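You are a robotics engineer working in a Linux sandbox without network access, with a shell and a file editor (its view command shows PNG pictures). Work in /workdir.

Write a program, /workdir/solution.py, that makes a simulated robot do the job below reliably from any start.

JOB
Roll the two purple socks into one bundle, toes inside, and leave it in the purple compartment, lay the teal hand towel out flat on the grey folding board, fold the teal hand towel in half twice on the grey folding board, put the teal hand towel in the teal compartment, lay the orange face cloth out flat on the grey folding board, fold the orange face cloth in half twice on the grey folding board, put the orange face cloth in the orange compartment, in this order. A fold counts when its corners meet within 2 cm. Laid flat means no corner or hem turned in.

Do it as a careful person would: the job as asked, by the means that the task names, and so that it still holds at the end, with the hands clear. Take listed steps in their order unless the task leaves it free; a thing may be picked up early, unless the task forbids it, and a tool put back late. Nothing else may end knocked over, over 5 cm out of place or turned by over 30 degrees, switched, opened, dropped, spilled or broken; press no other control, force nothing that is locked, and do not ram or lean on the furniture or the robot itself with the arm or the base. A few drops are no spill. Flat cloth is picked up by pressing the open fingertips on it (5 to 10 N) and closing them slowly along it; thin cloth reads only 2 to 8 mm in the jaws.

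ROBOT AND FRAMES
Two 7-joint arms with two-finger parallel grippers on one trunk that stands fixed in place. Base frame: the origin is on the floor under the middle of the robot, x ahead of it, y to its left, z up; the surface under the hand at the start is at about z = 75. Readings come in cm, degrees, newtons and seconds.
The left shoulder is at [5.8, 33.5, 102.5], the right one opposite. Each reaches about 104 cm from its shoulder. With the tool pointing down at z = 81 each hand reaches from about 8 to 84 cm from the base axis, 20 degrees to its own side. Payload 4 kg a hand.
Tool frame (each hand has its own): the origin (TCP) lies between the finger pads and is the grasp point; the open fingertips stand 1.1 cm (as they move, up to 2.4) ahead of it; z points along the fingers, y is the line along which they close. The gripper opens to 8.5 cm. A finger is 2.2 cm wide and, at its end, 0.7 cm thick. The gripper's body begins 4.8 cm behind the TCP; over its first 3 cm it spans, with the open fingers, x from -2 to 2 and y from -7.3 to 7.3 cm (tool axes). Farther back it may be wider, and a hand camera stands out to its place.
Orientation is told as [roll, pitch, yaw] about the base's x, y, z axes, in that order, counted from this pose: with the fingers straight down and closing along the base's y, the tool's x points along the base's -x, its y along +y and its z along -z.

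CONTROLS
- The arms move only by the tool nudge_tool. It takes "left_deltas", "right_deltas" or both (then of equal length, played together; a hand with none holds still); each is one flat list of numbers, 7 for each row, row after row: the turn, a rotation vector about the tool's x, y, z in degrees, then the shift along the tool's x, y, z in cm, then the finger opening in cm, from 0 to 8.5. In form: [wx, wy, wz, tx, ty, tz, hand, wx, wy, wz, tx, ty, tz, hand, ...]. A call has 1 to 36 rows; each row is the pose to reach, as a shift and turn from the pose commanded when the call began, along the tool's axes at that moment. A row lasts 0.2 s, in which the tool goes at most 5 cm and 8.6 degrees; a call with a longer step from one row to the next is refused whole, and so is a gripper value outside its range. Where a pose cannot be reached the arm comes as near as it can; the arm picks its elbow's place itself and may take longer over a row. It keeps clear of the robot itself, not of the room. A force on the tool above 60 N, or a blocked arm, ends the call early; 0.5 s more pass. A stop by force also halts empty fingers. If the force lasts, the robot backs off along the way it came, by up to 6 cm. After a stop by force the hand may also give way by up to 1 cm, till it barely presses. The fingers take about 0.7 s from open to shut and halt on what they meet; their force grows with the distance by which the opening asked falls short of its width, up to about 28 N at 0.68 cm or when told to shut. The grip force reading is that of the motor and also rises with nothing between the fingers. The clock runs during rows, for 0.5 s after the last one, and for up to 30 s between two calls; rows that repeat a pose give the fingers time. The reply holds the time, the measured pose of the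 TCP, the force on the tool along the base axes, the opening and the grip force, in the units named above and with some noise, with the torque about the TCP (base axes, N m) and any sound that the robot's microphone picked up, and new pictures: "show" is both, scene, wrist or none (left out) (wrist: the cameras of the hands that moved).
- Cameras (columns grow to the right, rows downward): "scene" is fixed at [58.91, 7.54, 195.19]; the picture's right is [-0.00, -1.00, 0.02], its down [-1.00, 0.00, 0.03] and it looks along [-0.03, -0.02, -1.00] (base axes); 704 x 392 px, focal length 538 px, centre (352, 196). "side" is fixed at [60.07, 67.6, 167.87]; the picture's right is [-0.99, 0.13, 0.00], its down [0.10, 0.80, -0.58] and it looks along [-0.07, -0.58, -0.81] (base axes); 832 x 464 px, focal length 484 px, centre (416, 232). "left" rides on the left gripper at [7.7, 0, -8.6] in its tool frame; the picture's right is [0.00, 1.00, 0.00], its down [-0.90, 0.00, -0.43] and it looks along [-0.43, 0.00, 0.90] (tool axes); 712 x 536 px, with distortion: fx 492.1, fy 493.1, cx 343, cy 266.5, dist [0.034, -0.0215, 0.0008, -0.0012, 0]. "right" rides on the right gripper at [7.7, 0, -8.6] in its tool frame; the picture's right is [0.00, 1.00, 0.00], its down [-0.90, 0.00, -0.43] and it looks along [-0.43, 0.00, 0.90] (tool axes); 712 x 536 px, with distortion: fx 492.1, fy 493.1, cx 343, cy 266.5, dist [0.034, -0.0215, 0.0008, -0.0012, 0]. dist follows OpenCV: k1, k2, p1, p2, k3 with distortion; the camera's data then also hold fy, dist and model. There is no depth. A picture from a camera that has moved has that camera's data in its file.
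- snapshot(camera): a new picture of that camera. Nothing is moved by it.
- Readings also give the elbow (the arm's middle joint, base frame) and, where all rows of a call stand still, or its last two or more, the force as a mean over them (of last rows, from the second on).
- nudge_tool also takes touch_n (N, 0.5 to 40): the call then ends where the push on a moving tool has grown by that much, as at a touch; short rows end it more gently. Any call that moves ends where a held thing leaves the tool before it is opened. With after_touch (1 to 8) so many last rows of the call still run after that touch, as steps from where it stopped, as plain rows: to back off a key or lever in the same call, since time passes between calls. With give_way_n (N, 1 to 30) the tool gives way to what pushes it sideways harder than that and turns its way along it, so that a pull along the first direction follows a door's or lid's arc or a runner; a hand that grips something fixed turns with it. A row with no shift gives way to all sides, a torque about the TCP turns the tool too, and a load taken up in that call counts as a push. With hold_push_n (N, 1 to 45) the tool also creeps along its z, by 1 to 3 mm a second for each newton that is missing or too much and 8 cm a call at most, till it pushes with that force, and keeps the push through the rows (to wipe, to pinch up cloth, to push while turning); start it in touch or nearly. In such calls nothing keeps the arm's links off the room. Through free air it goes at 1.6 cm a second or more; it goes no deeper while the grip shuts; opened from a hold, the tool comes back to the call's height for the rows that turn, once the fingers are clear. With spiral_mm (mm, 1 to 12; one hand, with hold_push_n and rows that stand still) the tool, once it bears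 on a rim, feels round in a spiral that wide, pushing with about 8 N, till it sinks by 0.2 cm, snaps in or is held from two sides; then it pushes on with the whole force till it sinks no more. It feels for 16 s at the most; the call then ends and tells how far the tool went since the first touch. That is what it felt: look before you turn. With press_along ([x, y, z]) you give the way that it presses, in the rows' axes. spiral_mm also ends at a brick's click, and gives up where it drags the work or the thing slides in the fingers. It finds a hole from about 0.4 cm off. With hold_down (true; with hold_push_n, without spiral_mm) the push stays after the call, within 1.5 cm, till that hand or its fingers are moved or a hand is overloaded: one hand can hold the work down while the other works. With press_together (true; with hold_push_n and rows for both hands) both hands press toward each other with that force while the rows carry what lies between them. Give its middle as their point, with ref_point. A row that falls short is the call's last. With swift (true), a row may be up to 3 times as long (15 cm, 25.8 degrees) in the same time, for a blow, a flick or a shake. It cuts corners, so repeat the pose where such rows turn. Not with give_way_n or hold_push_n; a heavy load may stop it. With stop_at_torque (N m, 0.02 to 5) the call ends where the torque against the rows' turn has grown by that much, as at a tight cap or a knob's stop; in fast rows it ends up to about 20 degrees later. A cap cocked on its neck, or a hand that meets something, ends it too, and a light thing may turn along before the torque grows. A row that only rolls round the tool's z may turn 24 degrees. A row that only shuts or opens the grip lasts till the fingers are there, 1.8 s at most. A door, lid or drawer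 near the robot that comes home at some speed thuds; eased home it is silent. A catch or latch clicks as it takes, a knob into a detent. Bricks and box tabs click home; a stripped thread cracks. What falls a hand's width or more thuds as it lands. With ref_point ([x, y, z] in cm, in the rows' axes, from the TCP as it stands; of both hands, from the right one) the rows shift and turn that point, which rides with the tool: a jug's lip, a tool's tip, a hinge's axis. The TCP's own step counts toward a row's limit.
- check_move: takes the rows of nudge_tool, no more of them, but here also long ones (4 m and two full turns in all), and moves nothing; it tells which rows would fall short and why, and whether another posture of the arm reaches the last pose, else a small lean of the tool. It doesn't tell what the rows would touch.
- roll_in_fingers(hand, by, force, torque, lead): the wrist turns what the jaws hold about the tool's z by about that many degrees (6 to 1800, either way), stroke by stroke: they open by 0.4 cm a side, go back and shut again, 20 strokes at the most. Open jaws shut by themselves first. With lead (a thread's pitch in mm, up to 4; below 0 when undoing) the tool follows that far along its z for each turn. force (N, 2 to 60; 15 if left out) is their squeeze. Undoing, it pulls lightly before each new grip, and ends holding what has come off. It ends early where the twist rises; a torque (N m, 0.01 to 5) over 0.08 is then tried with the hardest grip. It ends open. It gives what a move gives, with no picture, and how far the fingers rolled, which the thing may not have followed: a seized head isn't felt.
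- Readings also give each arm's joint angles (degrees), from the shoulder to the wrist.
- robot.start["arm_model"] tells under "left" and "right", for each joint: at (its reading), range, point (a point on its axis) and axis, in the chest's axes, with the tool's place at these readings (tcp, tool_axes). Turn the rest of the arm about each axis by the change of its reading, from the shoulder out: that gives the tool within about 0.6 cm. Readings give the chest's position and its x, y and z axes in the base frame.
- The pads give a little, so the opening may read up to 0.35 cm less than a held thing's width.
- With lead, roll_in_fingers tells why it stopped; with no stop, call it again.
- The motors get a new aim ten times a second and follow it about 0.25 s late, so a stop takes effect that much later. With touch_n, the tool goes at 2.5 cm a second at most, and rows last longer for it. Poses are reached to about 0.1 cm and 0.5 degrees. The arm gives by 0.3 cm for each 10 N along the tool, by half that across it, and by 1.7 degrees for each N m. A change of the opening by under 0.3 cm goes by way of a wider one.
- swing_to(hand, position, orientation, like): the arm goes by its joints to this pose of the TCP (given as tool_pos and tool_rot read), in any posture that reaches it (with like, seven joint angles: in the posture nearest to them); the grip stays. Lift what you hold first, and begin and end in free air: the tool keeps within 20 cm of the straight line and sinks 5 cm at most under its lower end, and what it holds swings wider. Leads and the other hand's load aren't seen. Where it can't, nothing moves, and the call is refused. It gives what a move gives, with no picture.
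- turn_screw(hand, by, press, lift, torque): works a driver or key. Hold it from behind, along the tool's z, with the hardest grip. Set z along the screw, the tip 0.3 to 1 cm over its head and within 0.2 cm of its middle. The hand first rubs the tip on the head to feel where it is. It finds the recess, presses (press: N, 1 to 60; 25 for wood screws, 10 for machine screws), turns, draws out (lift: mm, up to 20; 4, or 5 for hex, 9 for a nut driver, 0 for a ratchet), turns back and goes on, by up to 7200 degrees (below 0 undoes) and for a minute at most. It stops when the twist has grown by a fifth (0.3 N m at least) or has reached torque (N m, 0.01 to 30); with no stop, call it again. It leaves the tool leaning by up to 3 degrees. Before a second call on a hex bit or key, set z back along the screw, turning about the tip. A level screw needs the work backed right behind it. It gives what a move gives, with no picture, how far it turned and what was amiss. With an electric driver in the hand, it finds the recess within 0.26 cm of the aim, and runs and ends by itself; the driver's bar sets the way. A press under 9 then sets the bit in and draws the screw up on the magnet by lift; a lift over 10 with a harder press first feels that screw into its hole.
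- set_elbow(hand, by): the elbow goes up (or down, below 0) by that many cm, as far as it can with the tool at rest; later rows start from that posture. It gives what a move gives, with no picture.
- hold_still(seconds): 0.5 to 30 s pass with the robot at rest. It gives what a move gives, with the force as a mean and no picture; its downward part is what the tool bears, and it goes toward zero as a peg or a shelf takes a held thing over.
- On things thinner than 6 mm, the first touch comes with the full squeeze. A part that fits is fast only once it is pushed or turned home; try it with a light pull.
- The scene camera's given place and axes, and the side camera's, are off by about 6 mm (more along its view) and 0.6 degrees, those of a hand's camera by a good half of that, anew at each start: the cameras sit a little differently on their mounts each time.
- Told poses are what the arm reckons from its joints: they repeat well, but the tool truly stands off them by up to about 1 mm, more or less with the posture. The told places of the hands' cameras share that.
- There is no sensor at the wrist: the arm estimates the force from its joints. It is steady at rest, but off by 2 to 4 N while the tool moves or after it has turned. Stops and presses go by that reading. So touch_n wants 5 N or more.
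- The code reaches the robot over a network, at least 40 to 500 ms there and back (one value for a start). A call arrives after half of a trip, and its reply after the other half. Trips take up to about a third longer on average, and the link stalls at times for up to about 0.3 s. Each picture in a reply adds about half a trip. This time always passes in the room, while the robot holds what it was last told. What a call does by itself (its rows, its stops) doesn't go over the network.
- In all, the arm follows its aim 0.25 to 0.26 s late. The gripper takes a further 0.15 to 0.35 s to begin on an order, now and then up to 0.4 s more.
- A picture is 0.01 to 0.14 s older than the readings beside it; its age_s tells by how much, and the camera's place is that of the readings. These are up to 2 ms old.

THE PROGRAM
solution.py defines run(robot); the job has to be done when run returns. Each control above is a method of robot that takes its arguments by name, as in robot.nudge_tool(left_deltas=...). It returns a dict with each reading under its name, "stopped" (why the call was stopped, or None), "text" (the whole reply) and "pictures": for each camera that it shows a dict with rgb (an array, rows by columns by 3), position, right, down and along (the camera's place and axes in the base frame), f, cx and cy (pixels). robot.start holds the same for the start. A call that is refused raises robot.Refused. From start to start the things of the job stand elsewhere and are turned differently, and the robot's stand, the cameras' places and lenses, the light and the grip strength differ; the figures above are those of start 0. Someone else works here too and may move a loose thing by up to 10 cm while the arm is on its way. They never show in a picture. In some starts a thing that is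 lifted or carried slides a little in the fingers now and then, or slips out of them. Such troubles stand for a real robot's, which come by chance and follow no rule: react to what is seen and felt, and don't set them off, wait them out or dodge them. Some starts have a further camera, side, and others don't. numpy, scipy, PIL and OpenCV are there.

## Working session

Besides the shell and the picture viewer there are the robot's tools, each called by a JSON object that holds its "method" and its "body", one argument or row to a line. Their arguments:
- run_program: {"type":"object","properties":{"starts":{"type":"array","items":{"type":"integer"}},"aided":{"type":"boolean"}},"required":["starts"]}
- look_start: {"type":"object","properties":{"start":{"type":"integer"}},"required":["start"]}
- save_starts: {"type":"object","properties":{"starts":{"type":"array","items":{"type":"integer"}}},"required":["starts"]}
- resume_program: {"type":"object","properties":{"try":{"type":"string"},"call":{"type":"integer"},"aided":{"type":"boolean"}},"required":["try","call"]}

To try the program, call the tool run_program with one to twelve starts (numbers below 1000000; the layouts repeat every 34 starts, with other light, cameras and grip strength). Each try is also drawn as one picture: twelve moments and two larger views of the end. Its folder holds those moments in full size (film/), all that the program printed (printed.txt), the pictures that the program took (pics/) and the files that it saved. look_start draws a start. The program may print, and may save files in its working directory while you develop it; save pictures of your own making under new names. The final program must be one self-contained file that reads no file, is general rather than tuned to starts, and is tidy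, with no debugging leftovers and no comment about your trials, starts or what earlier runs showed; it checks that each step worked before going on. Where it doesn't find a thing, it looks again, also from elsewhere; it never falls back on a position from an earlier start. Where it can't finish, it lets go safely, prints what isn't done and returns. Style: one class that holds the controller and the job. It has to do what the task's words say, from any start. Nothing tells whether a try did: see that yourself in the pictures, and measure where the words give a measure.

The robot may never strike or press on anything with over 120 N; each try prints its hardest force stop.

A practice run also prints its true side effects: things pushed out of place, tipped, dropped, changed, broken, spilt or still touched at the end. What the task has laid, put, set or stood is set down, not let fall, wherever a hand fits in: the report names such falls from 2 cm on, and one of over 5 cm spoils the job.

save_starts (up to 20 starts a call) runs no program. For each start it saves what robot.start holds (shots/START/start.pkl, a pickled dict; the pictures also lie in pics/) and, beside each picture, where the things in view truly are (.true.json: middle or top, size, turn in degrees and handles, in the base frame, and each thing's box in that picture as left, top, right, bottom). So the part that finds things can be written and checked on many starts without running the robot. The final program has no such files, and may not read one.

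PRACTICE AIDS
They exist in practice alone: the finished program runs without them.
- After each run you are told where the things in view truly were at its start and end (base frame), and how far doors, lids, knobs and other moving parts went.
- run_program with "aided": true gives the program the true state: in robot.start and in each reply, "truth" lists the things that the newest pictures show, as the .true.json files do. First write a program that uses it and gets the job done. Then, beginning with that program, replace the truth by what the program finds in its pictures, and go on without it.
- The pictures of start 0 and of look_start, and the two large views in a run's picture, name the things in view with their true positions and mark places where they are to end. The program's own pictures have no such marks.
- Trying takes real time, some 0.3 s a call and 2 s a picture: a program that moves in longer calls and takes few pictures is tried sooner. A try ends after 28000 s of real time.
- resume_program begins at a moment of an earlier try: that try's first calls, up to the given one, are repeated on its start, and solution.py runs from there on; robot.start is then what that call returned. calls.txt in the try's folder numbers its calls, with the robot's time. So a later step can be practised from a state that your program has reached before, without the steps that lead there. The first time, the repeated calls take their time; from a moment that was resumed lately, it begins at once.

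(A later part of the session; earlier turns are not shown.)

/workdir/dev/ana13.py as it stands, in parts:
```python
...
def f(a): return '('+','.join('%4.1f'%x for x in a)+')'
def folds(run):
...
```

```bash
cd /workdir/dev; cat g_job.py dev.py e13.py
```

```text
    # The job

    def put_socks_away(self):
        self.stow_socks(*self.roll_socks(*self.stack_socks()))

    def put_cloth_away(self, colour):
        """Lay a cloth flat, fold it and stow it; begin again whenever its corners are seen too far apart."""
        stay = HANDS.index(self.nearer_hand(self.bins[colour].mean(0)))
        for limit in GAP_LIMITS:
            layers = self.fold(colour, self.flatten(colour), stay)
            if layers is not None and widest(layers) < limit:
                layers = self.stow_cloth(colour, stay, layers)
                if layers is not None and widest(layers) < limit + 0.3:
                    return
        raise GaveUp(f'the {colour} cloth could not be folded and put in its compartment')

    def clear_hands(self):
        """Set down on the board whatever is held and take both hands out of the way."""
        holding = [h for h in HANDS if self.holds(h)]
        if holding:
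            self.move({h: [self.fit(h, vec(-4, 10 * SIDE[h], z), self.rot(h)) for z in (max(self.tip(h)[2], 10), 2)] for h in holding})
            self.let_go(holding, 6.0)
        self.travel({h: self.park(h) for h in HANDS})

    def run(self):
        left = ['the purple socks', 'the teal hand towel', 'the orange face cloth']
        try:
            self.survey()
            self.find_sorter()
            self.put_socks_away()
            left.pop(0)
            for colour in CLOTH_SIZE:
                self.put_cloth_away(colour)
                left.pop(0)
        except Exception as trouble:
            print(f'Stopped: {trouble}. Not done: {", ".join(left)}.')
        if self.bins:
            self.clear_hands()

import time, json, traceback
NAMES = {'teal': 'teal hand towel', 'orange': 'orange face cloth', 'purple': 'purple sock'}
class Dev(Job):
    def __init__(s, robot):
        s.t0 = time.time(); s.f = open('log.txt', 'w'); s.j = open('data.jsonl', 'w'); s.k = 0; s.n = 0; s.tr = {}; s.what = 'purple'; s.fresh = False; s.stage = ''; s.order = [0, 1, 2, 3]
        s.rng = np.random.default_rng(int(abs(robot.start['pictures']['scene']['position'][1]) * 100))
        super().__init__(robot)
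        s.keep(robot.start)
    def keep(s, r):
        new = {}
        for t in r.get('truth') or []:
            new.setdefault(t['name'] + ('T' if 'top' in t else ''), []).append(t)
        s.tr.update(new)
    def L(s, p): return (np.array(p, float) - s.origin) @ s.axes
    def true(s): return [dict(c=np.round(s.L(t['own_corners']), 2).tolist(), open=t['lies_open'], top=round(t['top_z'] - s.origin[2], 2)) for t in s.tr.get(NAMES[s.what], [])]
    def log(s, *a):
        with np.printoptions(precision=1, suppress=True, linewidth=250):
            print('[%5.1f %4d #%d]' % (s.state['clock'], time.time() - s.t0, s.n), *a, file=s.f, flush=True)
    def record(s, tag, **kw):
        T = s.true(); print(json.dumps(dict(tag=tag, stage=s.stage, what=s.what, k=s.k, n=s.n, true=T, P=getattr(s, 'P', None), **kw), default=lambda x: np.asarray(x).tolist()), file=s.j, flush=True)
        for t in T: s.log('TRUE', tag, 'd%d' % s.k, np.round(t['c'], 1).tolist(), 'open', t['open'], 'top %.1f' % t['top'])
    def note(s, tag, *a):
        extra = a[0] if a and isinstance(a[0], dict) else {}
        s.log('NOTE', tag, *([] if extra else a))
        if tag == 'first':
            s.record(tag, est=a[0], gap=a[1])
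            if s.true(): c = np.array(s.true()[0]['c'])[s.order]; s.log('F1ERR', (c[3] - c[0])[:2], (c[2] - c[1])[:2], 'true', c[[0, 3, 1, 2], :2].ravel())
        if tag in ('put', 'pinched', 'hanging', 'late', 'before', 'opened', 'thin', 'pressed'):
            for c, p in s.state['pictures'].items() if tag != 'before' else []: s.save(s.stage + tag + '_' + c, p['rgb'])
            s.record(tag, tips={h: s.tip(h) for h in HANDS}, opening={h: s.state[h + '_opening'] for h in HANDS}, **extra)
    def packet_log(s, tag, layers):
        s.record(tag, est=layers, order=s.order)
        s.log(tag.upper(), 'est', None if layers is None else (layers[1:] - layers[0])[:, :2].ravel(), 'gap %.2f' % (9.9 if layers is None else widest(layers)))
        if s.true(): c = np.array(s.true()[0]['c'])[s.order][[1, 2, 3, 0]]; s.log(tag.upper(), 'tru', (c[1:] - c[0])[:, :2].ravel(), 'gap %.2f' % spreadof(c), 'at', c[0])
        return layers
    def view_packet(s, *a): return s.packet_log('packet', super().view_packet(*a))
    def view_stowed(s, *a): return s.packet_log('stowed', super().view_stowed(*a))
    def stack_socks(s): s.stage = 'stack'; return super().stack_socks()
    def roll_socks(s, *a): s.stage = 'roll'; return super().roll_socks(*a)
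    def stow_socks(s, *a): s.stage = 'sstow'; super().stow_socks(*a); s.log('DONE socks')
    def put_cloth_away(s, colour): s.what = colour; s.log('CLOTH', colour); super().put_cloth_away(colour); s.log('DONE', colour)
    def shake_out(s, *a): s.log('SHAKE'); super().shake_out(*a)
    def fetch(s, colour): s.stage = 'fetch'; s.log('FETCH'); super().fetch(colour); s.stage = 'flat'
    def flatten(s, colour):
        s.stage = 'flat'; K = super().flatten(colour); s.log('FLAT', colour); s.record('flat', K=K)
        if s.true(): c0 = true_corners(s); s.order = [int(np.argmin(np.linalg.norm(c0 - k, axis=1))) for k in K]
        return K
    def fold_first(s, *a): s.stage = 'f1'; s.P = draw(s.rng); s.log('FOLD', s.P); return super().fold_first(*a)
    def fold_second(s, *a): s.stage = 'f2'; return super().fold_second(*a)
    def stroke(s, strokes, z): s.record('stroke', strokes=strokes, z=z); s.log('STROKE', z, {h: np.round(x[2][:2], 1).tolist() for h, x in strokes.items()}); super().stroke(strokes, z)
    def stow_cloth(s, *a): s.stage = 'stow'; s.P = dict(s.P, stow=draw(s.rng)['stow']); s.log('STOW', s.P['stow']); return super().stow_cloth(*a)
    def call(s, name, **args):
        if time.time() - s.t0 > LIMIT + 300: raise SystemError('practice time limit')
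        r = super().call(name, **args); s.n += 1; s.keep(r)
        hs = [h for h in HANDS if h + '_deltas' in args or args.get('hand') == h]
        o = [' .', name[:5], ','.join(k for k in args if not k.endswith('deltas'))]
        for h in hs:
            o += [len(args.get(h + '_deltas', [])) // 7, h[0], s.pos(h), 'F', np.round(r[h + '_force']).astype(int), 'o%.2f' % r[h + '_opening'], 'j', ','.join('%d' % j for j in r[h + '_joint angles'])]
        s.log(*o)
        for l in r['text'].split('\n'):
            if l and not l.startswith(('stops so far', 'left_', 'right_', 'clock', 'chest', 'left joints', 'right joints', 'taken')): s.log('   !', l[:170])
        return r
    def save(s, tag, rgb, ext='jpg'):
        s.k += 1; cv2.imwrite('d%03d_%s.%s' % (s.k, tag, ext), np.ascontiguousarray(rgb[:, :, ::-1]))
    def save_plan(s, tag, v=0):
        s.ks = int(np.clip((64 - v - 27) / CELL, 0, 1280 - 540)); cv2.imwrite('c%03d.png' % (s.k + 1), np.clip(s.crease * 100, 0, 255).astype('u1')[:, s.ks:s.ks + 540])
        j = int(np.clip((64 - v - 27) / CELL, 0, 1280 - 540))
        s.save(s.stage + tag, (np.clip(np.exp(s.plan) * 128, 1, 255) * s.seen[..., None]).astype('u1')[:, j:j + 540], 'png'); s.record(tag, col=j)
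    def look(s, *a, **k): super().look(*a, **k); s.save_plan('look')
    def look_at(s, hand, target, *a, **k): super().look_at(hand, target, *a, **k); s.save_plan('at', target[1])
    def moved(s, *a):
        m = super().moved(*a)
        if m: s.log('MOVED'); s.save_plan('moved', s.tip(a[0][0])[1])
        return m
    def pinch(s, *a, **k):
        ok = super().pinch(*a, **k)
        if not ok:
            s.log('PINCH FAILED')
            for c, p in s.state['pictures'].items(): s.save('failed_' + c, p['rgb'])
        return ok
    def pick_pair(s, colour, mask):
        p = super().pick_pair(colour, mask)
        if p: s.log('pair', p[0]['place'][:2], '%.2f' % p[0]['merit'], p[0]['held'], p[1]['place'][:2], '%.2f' % p[1]['merit'], p[1]['held'], p[2]); s.record('pair', pair=[p[0]['place'], p[1]['place']], edge=p[2], held=s.last_held, missed=s.missed)
        return p
    def survey(s):
        super().survey()
        b = s.tr.get('grey folding boardT', [None])[0]
        s.log('SURVEY score %.2f' % s.spot_score, 'fit', np.round(s.fitted.x, 2).tolist(), 'rms %.3f' % np.sqrt(np.mean(s.fitted.fun[12:] ** 2)), len(s.fitted.fun))
        if b: s.log('BOARD ERR', np.round(s.L(b['top']), 2).tolist(), round(wrap(b['yaw'] + 90 - heading(s.axes[:, 0])), 2))
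    def find_sorter(s):
        super().find_sorter()
        for c, k in s.bins.items(): s.log('BIN', c, k.mean(0)[:2], k[:, :2].ravel())
    def clear(s):
        s.pinch({'left': Grip(vec(0, 10, .3), attitude(0), 5.5), 'right': Grip(vec(7, -10, .3), attitude(0), 5.5)})
        s.move({'left': [(vec(-4, 14, 30), attitude(20, 10, 0)), (vec(-4, 66, 30), attitude(60, 20, 45)), (None, None, 5), (), ()], 'right': [(vec(-6, -18, 26), attitude(0, 10, 0)), (vec(-12, -70, 26), attitude(-30)), (None, None, 5), (), ()]})
def true_corners(s): return np.array(s.true()[0]['c'])
def spreadof(c): return np.linalg.norm(c[:, None, :2] - c[None, :, :2], axis=-1).max()
LIMIT = 3700
def draw(rng):
    c = lambda *a: a[rng.integers(len(a))]
    return dict(f1=c(4, 12), pinch2=c((.5, 14), (.8, 14)), stow=dict(thick=c(1.0, 1.3, 1.7), cant=c(17, 26), height=c(2.8, 3.6)))
class Full(Dev):
    mock = False
    def tc(s): return true_corners(s)[s.order] * [1, 1, 0]
    def check_sorter(s, colour):
        if not s.mock: super().check_sorter(colour)
    def destination(s, colour):
        if not s.mock: return s.bins[colour]
        w = CLOTH_SIZE[colour][0] / 4 + 2.5; return np.array([vec(-14, -18.5 + 2 * w, 0), vec(-14, -18.5, 0), vec(2, -18.5, 0), vec(2, -18.5 + 2 * w, 0)])
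    def floor_z(s): return 0 if s.mock else FLOOR
    def view_stowed(s, colour, stay, layers):
        if not s.mock: return super().view_stowed(colour, stay, layers)
        s.stage = 'mock'; return s.view_packet(colour, stay, layers - layers[0] + vec(-12, -16, 0), (1, 1, 1, 1))
    def cycle(s, colour):
        K = s.flatten(colour)
        if len(set(s.order)) < 4: s.shake_out(colour, s.cloth(colour)); return
        layers = s.fold(colour, K, 1)
        for k in range(5):
            if layers is None or spreadof(s.tc()) > 3 or time.time() - s.t0 > LIMIT: return
            s.mock = k < 3 and spreadof(s.tc()) < 2.3 and time.time() - s.t0 < LIMIT - 200
            layers = s.stow_cloth(colour, 1, layers)
            if not s.mock: return
def run(robot):
    s = Full(robot)
    try:
        s.survey(); s.find_sorter()
        if s.rng.random() < .0:
            s.put_socks_away(); s.put_cloth_away('teal'); s.put_cloth_away('orange')
        else:
            s.clear(); colour = s.what = 'teal' if s.rng.random() < .6 else 'orange'
            while time.time() - s.t0 < LIMIT: s.cycle(colour)
        s.log('END')
    except Exception: s.log(traceback.format_exc())
```

```bash
cd /workdir/dev; for f in ana20.py ana21.py ana22.py ana24.py ana13.py; do echo "## $f"; cat $f; done; sed -n '/def grip_packet/,/def destination/p' old/v15/f_fold.py | head -60; grep -n "def edge_grip" -A14 old/v15/a_head.py
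```

```text
## ana20.py
from ana13 import *
sp=lambda c:np.linalg.norm(c[:,None,:2]-c[None,:,:2],axis=-1).max()
R=[]
for run in sys.argv[1:]:
  for d,name,E in folds(run):
    T=[x for x in E if x['stage']=='f2']; g=lambda t:[x for x in T if x['tag']==t]
    if not(g('pinched') and g('put') and g('packet')): continue
    F=[x for x in E if x['tag']=='first'][-1]; b=F['c']; pi,la,pu,op=g('pinched')[-1],g('late')[0],g('put')[0],g('opened')[0]; h='left'; P=pi['P']
    n=b[0]-b[1]; n[2]=0; n/=np.linalg.norm(n); a=np.cross(n,[0,0,1]); L=lambda q:np.array([q@a,q@n])
    gp=np.array(pi['tips'][h]); q=np.array(pu['tips'][h]); c=g('packet')[0]['c']
    mid0=L((b[0]+b[3])/2-gp); r=L((c[0]+c[3])/2-q)-mid0*[1,-1]; sk=L(c[3]-c[0])-L(b[3]-b[0])*[1,-1]; sko=L(op['c'][3]-op['c'][0])-L(b[3]-b[0])*[1,-1]
    s='%s p%.1f s%.1f o%.2f r%s sk%s%s'%(name,P['pinch2'][0],P['f2'],la['opening'][h],f(r),f(sko),f(sk))
    for k,x in enumerate(g('packet')):
        c=x['c'][[1,2,3,0]]; e=np.array(x['est']) if x['est'] is not None else None
        s+=' | '+(''.join(f(L(y-c[0])) for y in c[1:]) if k in(0,len(g('packet'))-1) else '')+' %.1f/%.1f'%(sp(c),9.9 if e is None else sp(e))
    R.append((P['pinch2'][0],name[2],s))
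for r in sorted(R): print(r[-1])
## ana21.py
from ana13 import *
sp=lambda c:np.linalg.norm(c[:,None,:2]-c[None,:,:2],axis=-1).max()
rows=[]
for run in sys.argv[1:]:
  for d,name,E in folds(run):
    for i,r in enumerate(E):
        if r['tag'] in('pinched','thin') and r['stage']=='stow':
            b=[x for x in E[:i] if x['tag']=='before'][-1]; nx=E[i+1:]; g=lambda t:([x for x in nx if x['tag'] in t] or [None])[0]
            hang,put,op,end=g(['hanging']),g(['put']),g(['opened']),g(['packet','stowed'])
            if end is None: continue
            o=[1,2,3,0]; c0,c1=b['c'][o],end['c'][o]; P=r['P']['stow']; tip=np.array(r['tips']['right'])
            dg=np.array(b['packet'][1])-np.array(b['packet'][3]); dg/=np.linalg.norm(dg); thin=r['tag']=='thin'
            rows.append((P['staged'],P['sweep'],name,'c%d'%P['cant'],'THIN' if thin else 'B' if end['tag']=='stowed' else 'm','o%.2f %.2f'%(r['opening']['right'],0 if thin else hang['opening']['right']),'in',f((c0-tip)@dg),'hz','' if thin else f(hang['c'][o][:,2]-hang['tips']['right'][2]),'d',f(((c1-c1[0])-(c0-c0[0]))[1:,:2].ravel()),'%.1f>%.1f'%(sp(c0),sp(c1)),'e%.1f'%(9.9 if end['est'] is None else sp(np.array(end['est']))),'' if b['on_board'] else 'OFF'))
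for r in sorted(rows): print(*r)
## ana22.py
from ana13 import *
sp=lambda c:np.linalg.norm(c[:,None,:2]-c[None,:,:2],axis=-1).max()
rows=[]
g1=lambda a:' '.join('%4.1f'%x for x in a)
for run in sys.argv[1:]:
  for d,name,E in folds(run):
    for i,r in enumerate(E):
        if r['tag']=='pinched' and r['stage']=='stow':
            b=[x for x in E[:i] if x['tag']=='before'][-1]; nx=E[i+1:]; g=lambda t:([x for x in nx if x['tag'] in t] or [None])[0]
            hang,put,op,end=g(['hanging']),g(['put']),g(['opened']),g(['packet','stowed'])
            if end is None: continue
            o=[1,2,3,0]; c0,c1=b['c'][o],end['c'][o]; P=r['P']['stow']; tip=np.array(r['tips']['right']); pt=np.array(put['tips']['right'])
            pk=np.array(b['packet']); dg=(pk[0]-pk[3])/np.linalg.norm(pk[0]-pk[3])+(pk[1]-pk[0])/np.linalg.norm(pk[1]-pk[0]); dg/=np.linalg.norm(dg); fl=-.7*(end['tag']=='stowed')
            if sp(c0)>2.05: continue
            rows.append((name[2],P['cant'],name,'st%d sw%d'%(P['staged'],P['sweep']),'tip %.1f z%.1f'%((np.array(b['edge'])-tip)@dg,tip[2]),'in',g1((c0-tip)@dg),'|pin',g1((r['c'][o]-tip)@dg),'z',g1(r['c'][o][:,2]),'|land',g1((c1-pt)@np.array([-.707,-.707,0])-(c0-tip)@dg),'z',g1(c1[:,2]-fl)))
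for r in sorted(rows): print(*r)
## ana24.py
from ana13 import *
import re
sp=lambda c:np.linalg.norm(c[:,None,:2]-c[None,:,:2],axis=-1).max()
rows=[]
for d,name,E in folds(sys.argv[1]):
    Ls=open(d+'/log.txt').read().split('\n'); first=True
    for i,r in enumerate(E):
        if r['tag']=='pinched' and r['stage']=='stow':
            b=[x for x in E[:i] if x['tag']=='before'][-1]; nx=E[i+1:]; g=lambda t:([x for x in nx if x['tag'] in t] or [None])[0]; end=g(['packet','stowed'])
            if end is None or name[2]!='t' or not first: continue
            first=False
            calls=[x for x in Ls if ' . nudge' in x and b['n']<int(re.search(r'#(\d+)',x)[1])<=r['n']][1:]
            o=[1,2,3,0]; c0,c1=b['c'][o],end['c'][o]; dd=((c1-c1[0])-(c0-c0[0]))[1:,:2].mean(0)@[-.707,-.707]
            e=np.array(b['edge']); s=''
            for x in calls:
                m=re.search(r'(\d+) r \[([^\]]*)\] F \[([^\]]*)\] o(\S+)',x); p=np.array(m[2].split(),float)-e; s+=' | %s d%.1f x%.1f z%.1f F%s o%s'%(m[1],p@[.707,.707,0],p@[-.707,.707,0],p[2],','.join(m[3].split()),m[4])
            rows.append((dd,name,'c%d'%r['P']['stow']['cant'],'slip %.1f'%dd,'top%.1f'%b['true'][0]['top'],s))
for r in sorted(rows): print(*r[1:])
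## ana13.py
import sys,json,glob,numpy as np
def f(a): return '('+','.join('%4.1f'%x for x in a)+')'
def folds(run):
    for d in sorted(glob.glob('/workdir/runs/%s_start*'%run)):
        R=[r for r in map(json.loads,open(d+'/data.jsonl')) if r['true']]
        idx=[i for i,r in enumerate(R) if r['tag']=='flat']+[len(R)]
        for a,b in zip(idx,idx[1:]):
            K=np.array(R[a]['K']); c0=np.array(R[a]['true'][0]['c']); order=[int(np.argmin(np.linalg.norm(c0-k,axis=1))) for k in K]
            if len(set(order))<4: print('bad order'); continue
            E=[r for r in R[a:b] if r['stage'] in('f1','f2','stow','mock') or r is R[a]]
            for r in E: r['c']=np.array(r['true'][0]['c'])[order]
            yield d,d[-2:]+R[a]['what'][0]+'%03d'%R[a]['k'],E
if __name__=='__main__':
  A=[];B=[]
  for d,name,E in folds(sys.argv[1]):
    F=[r for r in E if r['tag']=='first']; late=[r for r in E if r['tag']=='late' and r['stage']=='f1']; put=[r for r in E if r['tag']=='put' and r['stage']=='f1']
    if not F: print(name,'no first',[ (round(x['opening']['left'],2),round(x['opening']['right'],2)) for x in late+put]); continue
    K=np.array(E[0]['K']); n=K[0]-K[1]; n/=np.linalg.norm(n); a=np.cross(n,[0,0,1]); L=lambda q:np.array([q@a,q@n])
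    for k,h,lo,up in((0,'left',0,3),(1,'right',1,2)):
        s=name+' '+h[0]+' o%.2f %.2f'%(late[0]['opening'][h],put[0]['opening'][h])
        for r in F:
            e=np.c_[np.array(r['est']).reshape(4,2),np.zeros(4)][2*k:2*k+2]
            s+=' | '+f(L(r['c'][up]-r['c'][lo]))+' e'+f(L(e[1]-e[0]))
        A.append(np.r_[name[2]=='t',k,L(F[0]['c'][up]-F[0]['c'][lo])]); B.append(np.r_[name[2]=='t',k,L(F[-1]['c'][up]-F[-1]['c'][lo])])
        print(s)
  for X in (np.array(A),np.array(B)):
    for t in (0,1):
      for k in (0,1):
        m=X[(X[:,0]==t)&(X[:,1]==k)][:,2:]; print(t,k,len(m),np.round(np.median(m,0),2),np.round(np.subtract(*np.percentile(m,[84,16],axis=0))/2,2))
    def grip_packet(self, colour, stay, layers):
        """Pinch the quartered cloth by its four corners together; gives its outline's corners and the corners' places, or None."""
        hand, way_of = HANDS[stay], self.P['stow']
        for attempt in range(3):
            layers = self.view_packet(colour, stay, layers, (1, 1, 1, 1))
            if layers is None:
                break
            packet = box(self.cloth(colour))
            inward, middle = -unit(facing(packet, stay).sum(0)), layers.mean(0)
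            edge = middle + np.min((layers - middle) @ inward) * inward
            on_board = (np.abs(edge - inward)[:2] < np.add(MAT, 0.3)).all()
            grip = self.edge_grip(edge, inward, heading(inward) + 90 * SIDE[hand], 7.0 + 0.3 * attempt, way_of['cant'] if on_board else 8)
            self.note('before', dict(packet=packet, edge=edge, on_board=on_board))
            pinched = self.pinch({hand: grip}, (colour, self.coloured(colour)))
            if pinched and self.state[hand + '_opening'] > (0.95, 0.85, 0)[attempt]:
                return packet, layers
            if pinched:
                self.note('thin')
                self.move({hand: [(self.pos(hand) + 1.8 * UP,)]})
                self.release({hand: -inward}, 3)
            else:
                self.let_go([hand], 6.0)
        return None

    def stow_cloth(self, colour, stay, layers):
        """Carry the quartered cloth hanging and lay it in its compartment; gives its four corners there, or None."""
        hand, way_of = HANDS[stay], self.P['stow']
        self.check_sorter(colour)
        gripped = self.grip_packet(colour, stay, layers)
        if gripped is None:
            return None
        self.note('pinched')
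        (packet, layers), walls, spot, axes = gripped, self.destination(colour), at(self.tip(hand), 0), self.rot(hand)
        tail, square = packet[2 + stay] - spot, facing(walls, stay)
        hang = length(tail)
        lifting = [at(spot + f * tail, z * hang) for f, z in ((0.02, 0.25), (0.2, 0.6), (0.5, 0.9))] + [at(spot + 0.6 * tail, hang + 5)]
        self.move({hand: [self.fit(hand, p, axes) for p in lifting] + [()]}, step=2.3)
        self.note('hanging')
        twist = turn(UP, wrap(heading(square[0]) - heading(facing(packet, stay)[0])))
        spare = max(length(walls[0] - walls[1]) - length(packet[0] - packet[1]) - 7, 0) / 2
        goal = walls.mean(0) + twist @ (spot - packet.mean(0)) + (0.2, spare) @ square
        tail, axes, back, floor = twist @ tail, twist @ axes, unit(square.sum(0)), self.floor_z()
        laying = ((1, hang + 5 - floor), (1, hang + 0.5), (0.5, 0.75 * hang), (0.22, 0.42 * hang + 1), (0.06, 4.1), (0, 2.8))
        if self.holds(hand):
            self.move({hand: [self.fit(hand, at(goal + f * tail, floor + z), axes) for f, z in laying] + [()]}, step=2, show='wrist')
        self.note('put', dict(goal=goal, expected=goal + (packet - spot) @ twist.T))
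        self.release({hand: back}, way_of['sweep']) if way_of['staged'] else self.release_old(hand, back, way_of)
        return self.view_stowed(colour, stay, layers @ twist.T)

    def destination(self, colour):
```

```bash
cd /workdir/dev; cat e_cloth.py
```

```text
    # Laying a cloth flat

    def cloth(self, colour):
        """The mask of the cloth where it lies on the board, or None."""
        parts = blobs(self.coloured(colour) & AT_BOARD, 40)
        return parts[0] if parts else None

    def corners(self, colour, mask):
        """The pointed places of an outline, each with the chance that it is one of the cloth's own corners.

        An own corner is square, lies far out, has plain cloth behind it and no deep shadow beside it, as a fold has.
        """
        rim, found = outline(mask), []
        creases = GRID[morph(mask, cv2.MORPH_ERODE, 0.5) & (self.crease > 0.3)]
        unseen = GRID[morph(mask, cv2.MORPH_DILATE, 0.3) & ~(self.seen & AT_BOARD)]
        tangent, light = np.roll(rim, -4, 0) - np.roll(rim, 4, 0), ndimage.gaussian_filter(self.plan.mean(-1), 0.7)
        outward = np.cross(tangent / (np.linalg.norm(tangent, axis=1)[:, None] + 1e-9), UP)
        shade = light[cell(rim + 0.2 * outward)] - light[cell(rim + 0.9 * outward)]
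        ahead, behind = np.roll(rim, -18, 0) - rim, np.roll(rim, 18, 0) - rim
        angles = np.degrees(np.arctan2(np.cross(ahead, behind)[:, 2], (ahead * behind).sum(1))) % 360
        middle = GRID[mask].mean(0)
        for i in np.flatnonzero((angles == ndimage.minimum_filter1d(angles, 31, mode='wrap')) & (angles < 140)):
            around, beside = np.roll(rim, -i, 0) - rim[i], np.roll(shade, -i)
            edges = [unit(around[s * 28] - around[s * 6]) for s in (1, -1)]
            spread, point = (abs(wrap(heading(a) - heading(b))) for a, b in (edges, around[[5, -5]]))
            plain = np.sort(np.r_[np.linalg.norm(creases - rim[i], axis=1), [6.0] * 9])[8]
            cut = (np.linalg.norm(unseen - rim[i], axis=1) < 1.5).any()
            odds = (0.86 + 0.56 * min(plain, 3.5) + 5.5 * length(rim[i] - middle) / np.hypot(*CLOTH_SIZE[colour]) - 1.3 * cut
                    - 0.011 * abs(spread - 86) - 0.035 * point - 1.8 * (np.median(beside[12:42]) + np.median(beside[-42:-12])))
            found.append({'index': i, 'place': rim[i], 'inward': unit(edges[0] + edges[1]), 'plain': plain, 'held': False,
                          'hems': [heading(around[s * 50] - around[s * 6]) for s in (1, -1)], 'merit': 1 / (1 + np.exp(-odds))})
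        return found

    def fetch(self, colour):
        """Lift the cloth out of the tray, or from where it lies, and trail it onto the board."""
        sorter = np.mean(list(self.bins.values()), (0, 1))
        places = [vec(0, -41 * np.sign(sorter[1]), 0), vec(0, sorter[1], 0), vec(-16, 12, 0), vec(-16, -12, 0)]
        for attempt in range(6):
            place = self.search(colour, places)
            if place is None:
                continue
            hand = self.nearer_hand(place)
            self.look_at(hand, place + vec(0, 6 * SIDE[hand], 0), 0.5, 34)
            parts = [m for m in blobs(self.loose(colour), 40) if length(GRID[m].mean(0) - place) < 15]
            if not parts:
                continue
            depth = ndimage.distance_transform_edt(parts[0]) * CELL
            points = GRID[depth >= min(2.6 + 0.5 * attempt, depth.max())]
            toward = vec(-1, SIDE[hand], 0) if length(place - sorter) < 20 else -at(np.sign(points.mean(0)), 0)
            grip = Grip(at(points[np.argmax(points @ toward)], FLOOR + 0.6), attitude(90 * SIDE[hand]), 4.0)
            if self.pinch({hand: grip}):
                self.trail(hand, colour)
                return
            self.let_go([hand])
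        raise GaveUp(f'the {colour} cloth could not be found and picked up')

    def trail(self, hand, colour):
        """Let the cloth hang from one hand, then lay it across the board, low end first."""
        other = HANDS[hand == 'left']
        self.travel({other: self.park(other)})
        hang, side = np.hypot(*CLOTH_SIZE[colour]) - 4, SIDE[hand]
        axes, start = attitude(90 * side, 20, -90 * side), self.tip(hand)
        end = min(hang / 2 - 1, 17.0)
        path = [at(start, max(start[2], 18)), vec(np.clip(start[0], -7, -2), start[1], hang), vec(-2, (end - hang + 5) * side, hang + 1)]
        laying = [vec(-2, (end - hang + 7) * side, hang - 6), vec(-2, (end - 6) * side, 7), vec(-2, end * side, 0.5 + self.bulk([hand]))]
        self.move({hand: [self.fit(hand, p, axes) for p in path] + [(), ()] + [self.fit(hand, p, axes) for p in laying]})
        self.last_held, self.missed = [self.tip(hand)], []
        self.let_go([hand], 4.0)

    def bulk(self, hands):
        """How high the fingertips stay over the board so as not to press on the cloth that they hold."""
        return float(np.clip(2 * max(self.state[h + '_opening'] for h in hands), 0.8, 2.2))

    def misses(self, place):
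        return sum(length(place - p) < 4 for p in self.missed)

    def pick_pair(self, colour, mask):
        """Two corners by which to hang the cloth, at best the ends of a long edge; and whether that edge lies free."""
        rim, (long, short) = outline(mask), CLOTH_SIZE[colour]
        corners = [c for c in self.corners(colour, mask) if -MAT[0] - 3 < c['place'][0] < MAT[0] + 1]
        nearly_flat = area(mask) > 0.78 * long * short
        for place in self.last_held if corners and not nearly_flat else []:
            corner = min(corners, key=lambda c: length(c['place'] - place) - 3 * c['merit'])
            corner['held'] |= length(corner['place'] - place) < 7
        curtain = len(self.last_held) == 2
        diagonal = curtain and length(self.last_held[0] - self.last_held[1]) > long - 2
        best = (-np.inf, None)
        for one in corners:
            for other in corners:
                chord = other['place'] - one['place']
                span, along = length(chord), unit(chord)
                arc = np.roll(rim, -one['index'], 0)[:(other['index'] - one['index']) % len(rim)]
                if length(chord + 4.2 * (other['inward'] - one['inward'])) < 14 or 2 * len(arc) > len(rim):
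                    continue
                misfit, held = abs(0.1 * len(arc) - long), one['held'] + other['held']
                edge = misfit < 4 and np.abs(np.cross(arc - one['place'], along)[:, 2]).max() < 4.5
                score = (0, 0.6 * diagonal, -4)[held] - 0.14 * min(misfit, 15) - 2.5 * np.clip(span - long - nearly_flat, 0, 2)
                score += 2.3 * curtain * along[1] ** 2 - 0.9 * (long > short + 5 and abs(span - short) < 2.5)
                for corner, course in ((one, heading(chord)), (other, heading(-chord))):
                    score += 3 * corner['merit'] - 0.03 * min([45] + [abs(wrap(hem - course)) for hem in corner['hems']])
                    score -= 1.5 * self.misses(corner['place']) + 0.25 * nearly_flat * max(4.5 - corner['plain'], 0)
                if score > best[0]:
                    best = score, (one, other, edge)
        return best[1]

    def lay_line(self, colour):
        """How far to the left of the board's middle a cloth is laid: toward the robot's middle, away from the sorter."""
        room = max(MAT[1] - 2 - CLOTH_SIZE[colour][0] / 2, 0)
        return 0.7 * np.clip(self.local(60, 0, 0)[1], -room, room) - 0.9 * np.sign(self.bins[colour][0, 1])

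    def spread(self, colour, one, other, edge):
        """Hang the cloth taut between both hands and lay it down like a curtain."""
        long, short = CLOTH_SIZE[colour]
        inward = heading(other['place'] - one['place']) + 90
        held = dict(zip(HANDS, sorted((one, other), key=lambda c: -c['place'][1])))
        line, grips = heading(held['left']['place'] - held['right']['place']), {}
        for h, corner in held.items():
            yaw, along, misses = line - 90 + 90 * SIDE[h], line + 90 + 90 * SIDE[h], self.misses(corner['place'])
            bend = min((wrap(hem - along) for hem in corner['hems']), key=abs)
            if edge and corner['merit'] > 0.6 and corner['plain'] > 3.5 and abs(bend) < 30 and not misses:
                upright = attitude(yaw + bend, 12, along + bend)
                grips[h] = edge_grip(corner['place'] + 1.6 * way(along + bend), way(inward + bend), upright, 2.5, 0.3, 4)
            else:
                spot = corner['place'] + (4.2 + 0.7 * misses) * corner['inward']
                grips[h] = Grip(at(spot, 0.6), attitude(yaw, 12, along), min(4.8 + 1.5 * misses, 8))
        apart = np.clip(3 * (20 - length(grips['left'].tip - grips['right'].tip)), 0, 18)
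        grips = {h: grip._replace(axes=tilt(line + 90 + 90 * SIDE[h], apart) @ grip.axes) for h, grip in grips.items()}

        def carry(*stations, **options):
            return self.move({h: [self.fit(h, centre + SIDE[h] * span / 2 * way(line),
                                           attitude(line - 90 + 90 * SIDE[h], np.clip(72 - 3 * span, 12, 30), line + 90 + 90 * SIDE[h]))
                                  for centre, line, span in stations] + [()] for h in HANDS}, **options)

        if self.pinch(grips, (colour, self.coloured(colour))):
            self.move({h: [(self.pos(h) + 3 * UP,), (), ()] for h in HANDS}, step=1.5)
        if not all(map(self.holds, HANDS)):
            self.missed += [held[h]['place'] for h in HANDS if not self.holds(h)]
            self.move({h: [(self.pos(h) - np.clip(self.tip(h)[2] - 1.5, 0, 2.5) * self.holds(h) * UP,)] for h in HANDS})
            self.let_go(HANDS, 4.5)
            return
        centre, span = (self.tip('left') + self.tip('right')) / 2, max(length(self.tip('left') - self.tip('right')) - 2, 14)
        hang, v = short - 1.5 if edge else short + 5, self.lay_line(colour)
        high = vec(4, v, hang + 6)
        carry((at(centre, 9), line, span), ((at(centre, 9) + high) / 2, (line + 90) / 2, span), (high, 90, span))
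        most = long - 2.5 if edge else np.hypot(long, short) - 5
        if all(map(self.holds, HANDS)) and most > span:
            self.move({h: [(self.pos(h) + vec(0, SIDE[h] * (most - span) / 2, 0),)] for h in HANDS}, step=0.4, touch_n=5, retries=0)
        span = length(self.tip('left') - self.tip('right'))
        self.note('span', span)
        for h in HANDS:
            if self.holds(h) and not all(map(self.holds, HANDS)):
                self.trail(h, colour)
                return
        nearer, low = np.clip(0.6 * self.local(64, 0, 0)[0], -2.5, 0), self.bulk(HANDS)
        end = (-12.5 if edge else -11.0) + nearer
        profile = ((11.5 + nearer, hang + 5), (11.5 + nearer, hang), (-2.5 + nearer, 9.5), (end + 2, low + 1.9), (end, low))
        carry(*[(vec(u, v, z), 90, min(span - 0.2, 36.3)) for u, z in profile], step=3)
        self.last_held, self.missed = [vec(end, v + SIDE[h] * span / 2, 0) for h in HANDS], []
        self.let_go(HANDS, 3.6, vec(-1.8, 0, 0))

    def lies_flat(self, colour, mask):
        """Whether the cloth shows whole with sharp corners, square to the board, long side across, and all on the board."""
        long, short = CLOTH_SIZE[colour]
        corners, rim = box(mask), outline(mask)
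        sides = np.linalg.norm(corners - np.roll(corners, -1, 0), axis=1)
        blunt = []
        for corner in corners:
            around = np.roll(rim, -np.argmin(np.linalg.norm(rim - corner, axis=1)), 0) - corner
            blunt.append(abs(wrap(heading(around[22]) - heading(around[-22]))))
        self.note('sides', sides, area(mask), np.array(blunt), corners[:, :2].ravel())
        return (area(mask) > 0.955 * long * short and np.abs(sides - (long, short, long, short)).max() < 1.4 and max(blunt) < 112
                and abs(wrap(heading(corners[0] - corners[1]) - 90)) < 12 and corners[:, 0].max() < 15
                and (np.abs(corners[:, :2]) < np.add(MAT, 0.6)).all())

    def flatten(self, colour):
        """Spread the cloth until it lies flat; gives its corners. When it has stopped opening, it is shaken out."""
        shown = []
        for _ in range(40):
            self.look(0.5)
            mask = self.cloth(colour)
            if mask is None:
                self.fetch(colour)
            elif self.lies_flat(colour, mask):
                self.last_held, self.missed = [], []
                return box(mask)
            else:
                shown.append(area(mask) / np.prod(CLOTH_SIZE[colour]))
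                stuck = len(shown) > 4 and max(shown[-4:]) < min(1.15 * max(shown[:-4]), 0.7)
                pair = self.pick_pair(colour, mask)
                if pair is None or stuck or len(self.missed) > 3:
                    shown = []
                    self.shake_out(colour, mask)
                else:
                    self.spread(colour, *pair)
        raise GaveUp(f'the {colour} cloth could not be laid flat')

    def shake_out(self, colour, mask):
        """Lift the cloth by one corner and trail it anew."""
        corners = self.corners(colour, mask) or [{'place': GRID[mask].mean(0), 'inward': 0 * UP, 'merit': 0}]
        corner = max(corners, key=lambda c: c['merit'] - 0.4 * self.misses(c['place']) - 0.1 * max(c['place'][0] - 13, 0))
        misses = self.misses(corner['place'])
        spot = corner['place'] + (4.2 + 0.7 * misses) * corner['inward']
        hand = self.nearer_hand(spot, 0 * UP)
        other = HANDS[hand == 'left']
        self.travel({other: self.park(other)})
        if self.pinch({hand: Grip(at(spot, 0.6), attitude(90 * SIDE[hand]), min(4.8 + 1.5 * misses, 8))}):
            self.trail(hand, colour)
        else:
            self.missed.append(corner['place'])
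            self.let_go([hand], 4.5)
```

```bash
cd /workdir/dev; cat > ana28.py <<'E'
from ana13 import *
sp=lambda c:np.linalg.norm(c[:,None,:2]-c[None,:,:2],axis=-1).max()
rows=[]
for run in sys.argv[1:]:
  for d,name,E in folds(run):
    nth=0
    for i,r in enumerate(E):
        if r['tag'] in('pinched','thin') and r['stage']=='stow':
            b=[x for x in E[:i] if x['tag']=='before'][-1]; nx=E[i+1:]; g=lambda t:([x for x in nx if x['tag'] in t] or [None])[0]
            pr=([x for x in E[:i] if x['tag']=='pressed'] or [None])[-1]
            hang,put,op,end=g(['hanging']),g(['put']),g(['opened']),g(['packet','stowed'])
            if end is None: continue
            o=[1,2,3,0]; c0,c1=b['c'][o],end['c'][o]; P=r['P']['stow']; tip=np.array(r['tips']['right'])
            dg=np.array(b['packet'][1])-np.array(b['packet'][3]); dg/=np.linalg.norm(dg); thin=r['tag']=='thin'
            nth+=1
            rows.append((name[2],P.get('thick',0),P['cant'],'h%.1f'%P.get('height',2.8),name,nth,'THIN' if thin else 'B' if end['tag']=='stowed' else 'm','pz%.2f'%(pr['tips']['right'][2] if pr else 0),'o%.2f %.2f'%(r['opening']['right'],0 if thin else hang['opening']['right']),'d',f(((c1-c1[0])-(c0-c0[0]))[1:,:2].ravel()),'%.1f>%.1f'%(sp(c0),sp(c1)),'e%.1f'%(9.9 if end['est'] is None else sp(np.array(end['est']))),'' if b['on_board'] else 'OFF'))
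for r in sorted(rows): print(*r)
E
python ana28.py 016
```

```text
o 1.0 17 h2.8 13o060 1 m pz0.72 o1.76 1.60 d (-0.3,-0.1,-0.4,-0.3,-1.1, 0.1) 1.3>1.6 e1.4 OFF
o 1.0 17 h2.8 14o015 1 m pz0.77 o1.12 1.08 d ( 0.0,-0.5,-0.1, 0.2,-0.4, 0.2) 1.5>1.5 e1.6 
o 1.0 17 h2.8 16o054 3 m pz0.90 o1.17 1.12 d ( 1.1,-0.4, 0.8,-0.2, 0.9,-0.5) 2.0>2.6 e1.1 
o 1.0 17 h3.6 04o012 2 m pz0.70 o1.17 1.17 d (-0.0,-0.7,-0.1,-0.2,-0.5, 0.1) 1.4>1.9 e1.9 
o 1.0 17 h3.6 04o012 4 B pz0.51 o1.23 1.20 d (-0.5, 0.2,-0.6, 0.6,-0.9, 0.8) 2.2>2.8 e2.1 
o 1.0 17 h3.6 13o012 2 m pz0.60 o1.36 1.27 d ( 0.9,-0.2, 0.5, 0.5, 0.3, 0.5) 1.4>2.2 e1.7 
o 1.0 26 h3.6 04o055 1 m pz0.62 o1.23 1.20 d ( 0.7,-0.5, 0.6, 0.0, 0.4, 0.1) 1.8>2.0 e2.1 
o 1.0 26 h3.6 16o010 2 m pz0.82 o1.17 1.12 d ( 0.3,-0.1, 0.2, 0.0, 0.2,-0.1) 2.0>1.9 e1.4 
o 1.3 17 h2.8 14o050 2 B pz0.65 o1.23 1.20 d ( 0.8, 0.0, 0.5, 0.3, 0.2, 0.3) 2.6>2.5 e1.9 
o 1.3 17 h2.8 16o010 4 B pz0.83 o1.17 1.17 d ( 0.2,-0.3, 0.1,-0.1, 0.0,-0.2) 2.0>2.0 e1.6 
o 1.3 17 h2.8 16o054 2 m pz0.90 o1.08 1.03 d (-0.3,-0.6,-0.1,-0.4, 0.1,-0.6) 2.1>2.0 e1.8 
o 1.3 17 h3.6 16o054 1 m pz0.92 o1.03 1.03 d ( 0.9, 0.0, 0.4,-0.0, 0.0, 0.2) 1.7>2.1 e2.0 
o 1.3 26 h2.8 14o015 3 m pz0.61 o1.27 1.23 d (-1.6,-0.2,-2.4,-0.3,-2.2,-0.1) 2.2>3.6 e2.1 
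o 1.3 26 h2.8 16o010 1 m pz0.81 o1.12 1.08 d (-0.3,-0.1, 0.4, 0.3,-0.3,-0.1) 1.9>2.0 e1.6 
o 1.3 26 h3.6 04o055 3 m pz0.63 o1.20 1.17 d ( 0.1, 0.2,-0.2, 0.5,-0.3, 0.5) 2.2>2.6 e2.0 
o 1.3 26 h3.6 04o055 4 B pz0.62 o1.17 1.11 d (-0.5,-0.0,-1.0, 0.1,-1.1, 0.3) 2.6>3.2 e2.5 
o 1.3 26 h3.6 13o060 2 m pz0.61 o1.33 1.20 d (-0.1,-0.9,-0.7,-0.2,-0.3, 0.1) 1.6>2.6 e2.4 
o 1.3 26 h3.6 13o060 3 B pz0.67 o1.23 1.12 d (-0.4,-0.9,-0.8,-0.2,-0.8,-0.1) 2.6>3.5 e1.1 
o 1.3 26 h3.6 14o050 1 m pz0.70 o1.08 1.04 d (-0.3,-1.7,-1.2,-1.0,-1.3,-1.0) 1.8>2.6 e1.9 
o 1.7 17 h2.8 04o012 1 m pz0.79 o1.41 1.35 d ( 0.9,-0.3, 0.2, 0.0, 0.2, 0.0) 1.5>1.4 e1.3 
o 1.7 17 h2.8 10o016 1 B pz0.78 o1.37 1.32 d (-0.0,-0.3,-0.4,-0.2,-0.4, 0.0) 2.3>2.5 e2.2 
o 1.7 17 h3.6 04o012 3 m pz0.82 o1.20 1.17 d ( 0.4,-0.2, 0.4, 0.0, 0.1, 0.1) 1.9>2.2 e2.1 
o 1.7 17 h3.6 16o010 3 m pz0.86 o1.12 1.12 d (-0.1,-0.0,-0.5,-0.0,-0.2, 0.4) 1.9>2.0 e1.4 
o 1.7 26 h2.8 13o012 1 m pz0.70 o1.27 1.27 d (-0.0,-0.3,-0.2, 0.2,-0.7,-0.0) 1.5>1.4 e0.9 
o 1.7 26 h2.8 13o012 4 B pz0.70 o1.33 1.27 d (-0.6, 0.4,-0.8,-0.0,-0.8, 0.7) 2.6>3.0 e2.2 
o 1.7 26 h3.6 04o055 2 m pz0.83 o1.20 1.17 d ( 0.2,-0.4, 0.1, 0.1,-0.1, 0.2) 2.0>2.2 e2.0 
o 1.7 26 h3.6 13o012 3 m pz0.75 o1.33 1.27 d (-0.6,-0.3,-0.5,-0.1,-0.5, 0.2) 2.2>2.6 e2.2 
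o 1.7 26 h3.6 14o015 2 m pz0.87 o1.16 1.16 d (-0.4, 0.2,-0.4, 0.7,-1.1, 0.8) 1.5>2.2 e1.8 
o 1.7 26 h3.6 16o054 4 B pz1.00 o1.12 1.08 d ( 0.7, 0.1, 0.5, 0.2, 0.2, 0.0) 2.6>3.0 e1.8 
t 1.0 17 h2.8 08t008 1 m pz0.83 o1.22 1.19 d (-0.9,-0.7,-1.6,-0.7,-2.3,-1.0) 1.2>2.5 e1.1 
t 1.0 17 h2.8 11t007 1 m pz0.61 o1.13 1.08 d (-0.1,-0.4,-0.1,-0.5,-0.9,-0.7) 1.0>1.5 e0.7 
t 1.0 17 h3.6 11t058 1 m pz0.70 o1.15 1.13 d (-0.4,-1.0,-1.0,-0.7,-1.4,-0.6) 1.2>2.1 e1.2 OFF
t 1.0 17 h3.6 11t058 2 m pz0.76 o1.13 1.08 d (-0.1, 0.1,-0.6,-0.1,-0.6,-0.2) 2.1>2.8 e1.1 
t 1.0 17 h3.6 21t041 2 m pz0.55 o1.34 1.28 d ( 0.6,-0.3, 0.1,-0.2, 0.6,-0.3) 1.5>1.9 e1.1 
t 1.0 26 h2.8 21t010 1 B pz0.63 o1.12 1.09 d (-1.4,-1.3,-1.9,-1.1,-2.4,-1.6) 2.6>3.1 e2.5 
t 1.0 26 h3.6 05t009 1 m pz0.76 o1.02 0.99 d (-0.8,-1.2,-1.8,-1.0,-2.9,-1.0) 1.8>4.6 e1.5 
t 1.0 26 h3.6 09t010 2 m pz0.85 o1.27 1.25 d (-0.3,-0.2,-0.3,-0.4,-0.2,-0.4) 1.5>2.0 e1.2 
t 1.3 17 h3.6 08t039 1 m pz0.88 o1.08 1.04 d (-0.4,-0.4,-1.7,-0.7,-1.9,-1.0) 1.6>2.8 e1.1 OFF
t 1.3 17 h3.6 11t007 2 m pz0.85 o1.24 1.15 d ( 0.1, 0.5,-0.1, 0.1,-0.6, 0.3) 1.5>1.5 e0.7 
t 1.3 26 h2.8 05t034 1 m pz0.87 o1.09 0.99 d (-1.2,-1.3,-1.9,-1.3,-2.6,-1.6) 1.3>2.9 e1.1 OFF
t 1.3 26 h2.8 09t010 3 m pz0.85 o1.27 1.25 d ( 0.0,-0.2,-0.3,-0.3,-0.5,-0.3) 2.0>2.4 e1.2 
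t 1.3 26 h2.8 11t007 3 m pz0.73 o1.24 1.15 d ( 0.2,-0.6, 0.5,-0.9, 0.4,-0.7) 1.5>2.1 e0.7 
t 1.3 26 h2.8 11t007 4 B pz0.94 o2.44 1.13 d ( 0.0,-0.2, 0.0,-0.9,-0.1,-0.7) 2.1>3.0 e1.1 
t 1.3 26 h3.6 08t008 2 B pz0.81 o1.22 1.19 d ( 0.3,-0.4, 0.0,-0.1,-0.2,-0.1) 2.5>2.7 e1.9 
t 1.3 26 h3.6 08t069 1 m pz0.70 o1.30 1.22 d ( 0.4,-1.4,-0.2,-0.8,-0.7,-0.9) 1.1>2.1 e1.2 
t 1.3 26 h3.6 21t041 3 m pz0.63 o1.31 1.28 d ( 1.2,-1.8, 1.7,-1.9, 1.5,-2.1) 1.9>4.2 e1.3 
t 1.7 17 h2.8 08t069 3 B pz0.77 o1.22 1.15 d ( 0.2,-0.4,-0.3,-0.6,-0.2,-0.8) 2.4>2.9 e0.9 
t 1.7 17 h2.8 09t010 1 m pz0.82 o1.20 1.17 d ( 0.3,-0.2, 0.1,-0.1,-1.0,-0.6) 2.0>1.5 e1.2 
t 1.7 17 h2.8 11t058 3 B pz0.87 o1.13 1.08 d ( 0.0,-0.2,-0.3,-0.2,-0.4,-0.3) 2.8>3.2 e1.1 
t 1.7 17 h3.6 08t069 2 m pz0.77 o1.30 1.19 d ( 0.1,-0.4,-0.4,-0.5,-0.3,-0.8) 2.1>2.4 e1.1 
t 1.7 17 h3.6 12t013 1 m pz0.91 o0.99 0.96 d (-1.1,-0.3,-1.8,-0.5,-2.5,-0.7) 1.5>2.9 e0.9 
t 1.7 17 h3.6 15t024 1 m pz0.85 o1.12 1.09 d (-0.2,-0.7,-0.7,-0.9,-1.2,-1.0) 1.8>2.8 e1.5 
t 1.7 17 h3.6 21t041 1 m pz0.74 o1.25 1.22 d ( 0.4,-1.1, 0.1,-0.5,-0.1,-1.0) 1.2>1.5 e1.0 
t 1.7 26 h2.8 08t039 2 B pz0.96 o1.08 1.04 d ( 0.1,-0.3,-0.9, 0.3,-1.4, 0.0) 2.8>3.5 e0.9 
t 1.7 26 h2.8 09t010 4 B pz0.88 o1.20 1.17 d ( 0.0, 0.1,-0.3,-0.9,-0.6,-0.8) 2.4>3.3 e0.8 
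t 1.7 26 h2.8 12t013 2 B pz1.01 o1.06 0.99 d (-0.2,-0.4,-0.4,-0.5,-0.8,-0.7) 2.9>3.6 e0.7 
t 1.7 26 h2.8 15t024 2 B pz0.84 o1.12 1.04 d (-0.9,-1.0,-1.0,-1.0,-1.3,-1.4) 2.8>4.6 e1.5 
t 1.7 26 h3.6 05t034 2 B pz0.80 o1.12 1.02 d ( 0.1,-0.6,-0.6,-0.4,-0.7,-0.6) 2.9>3.6 e0.7 
```

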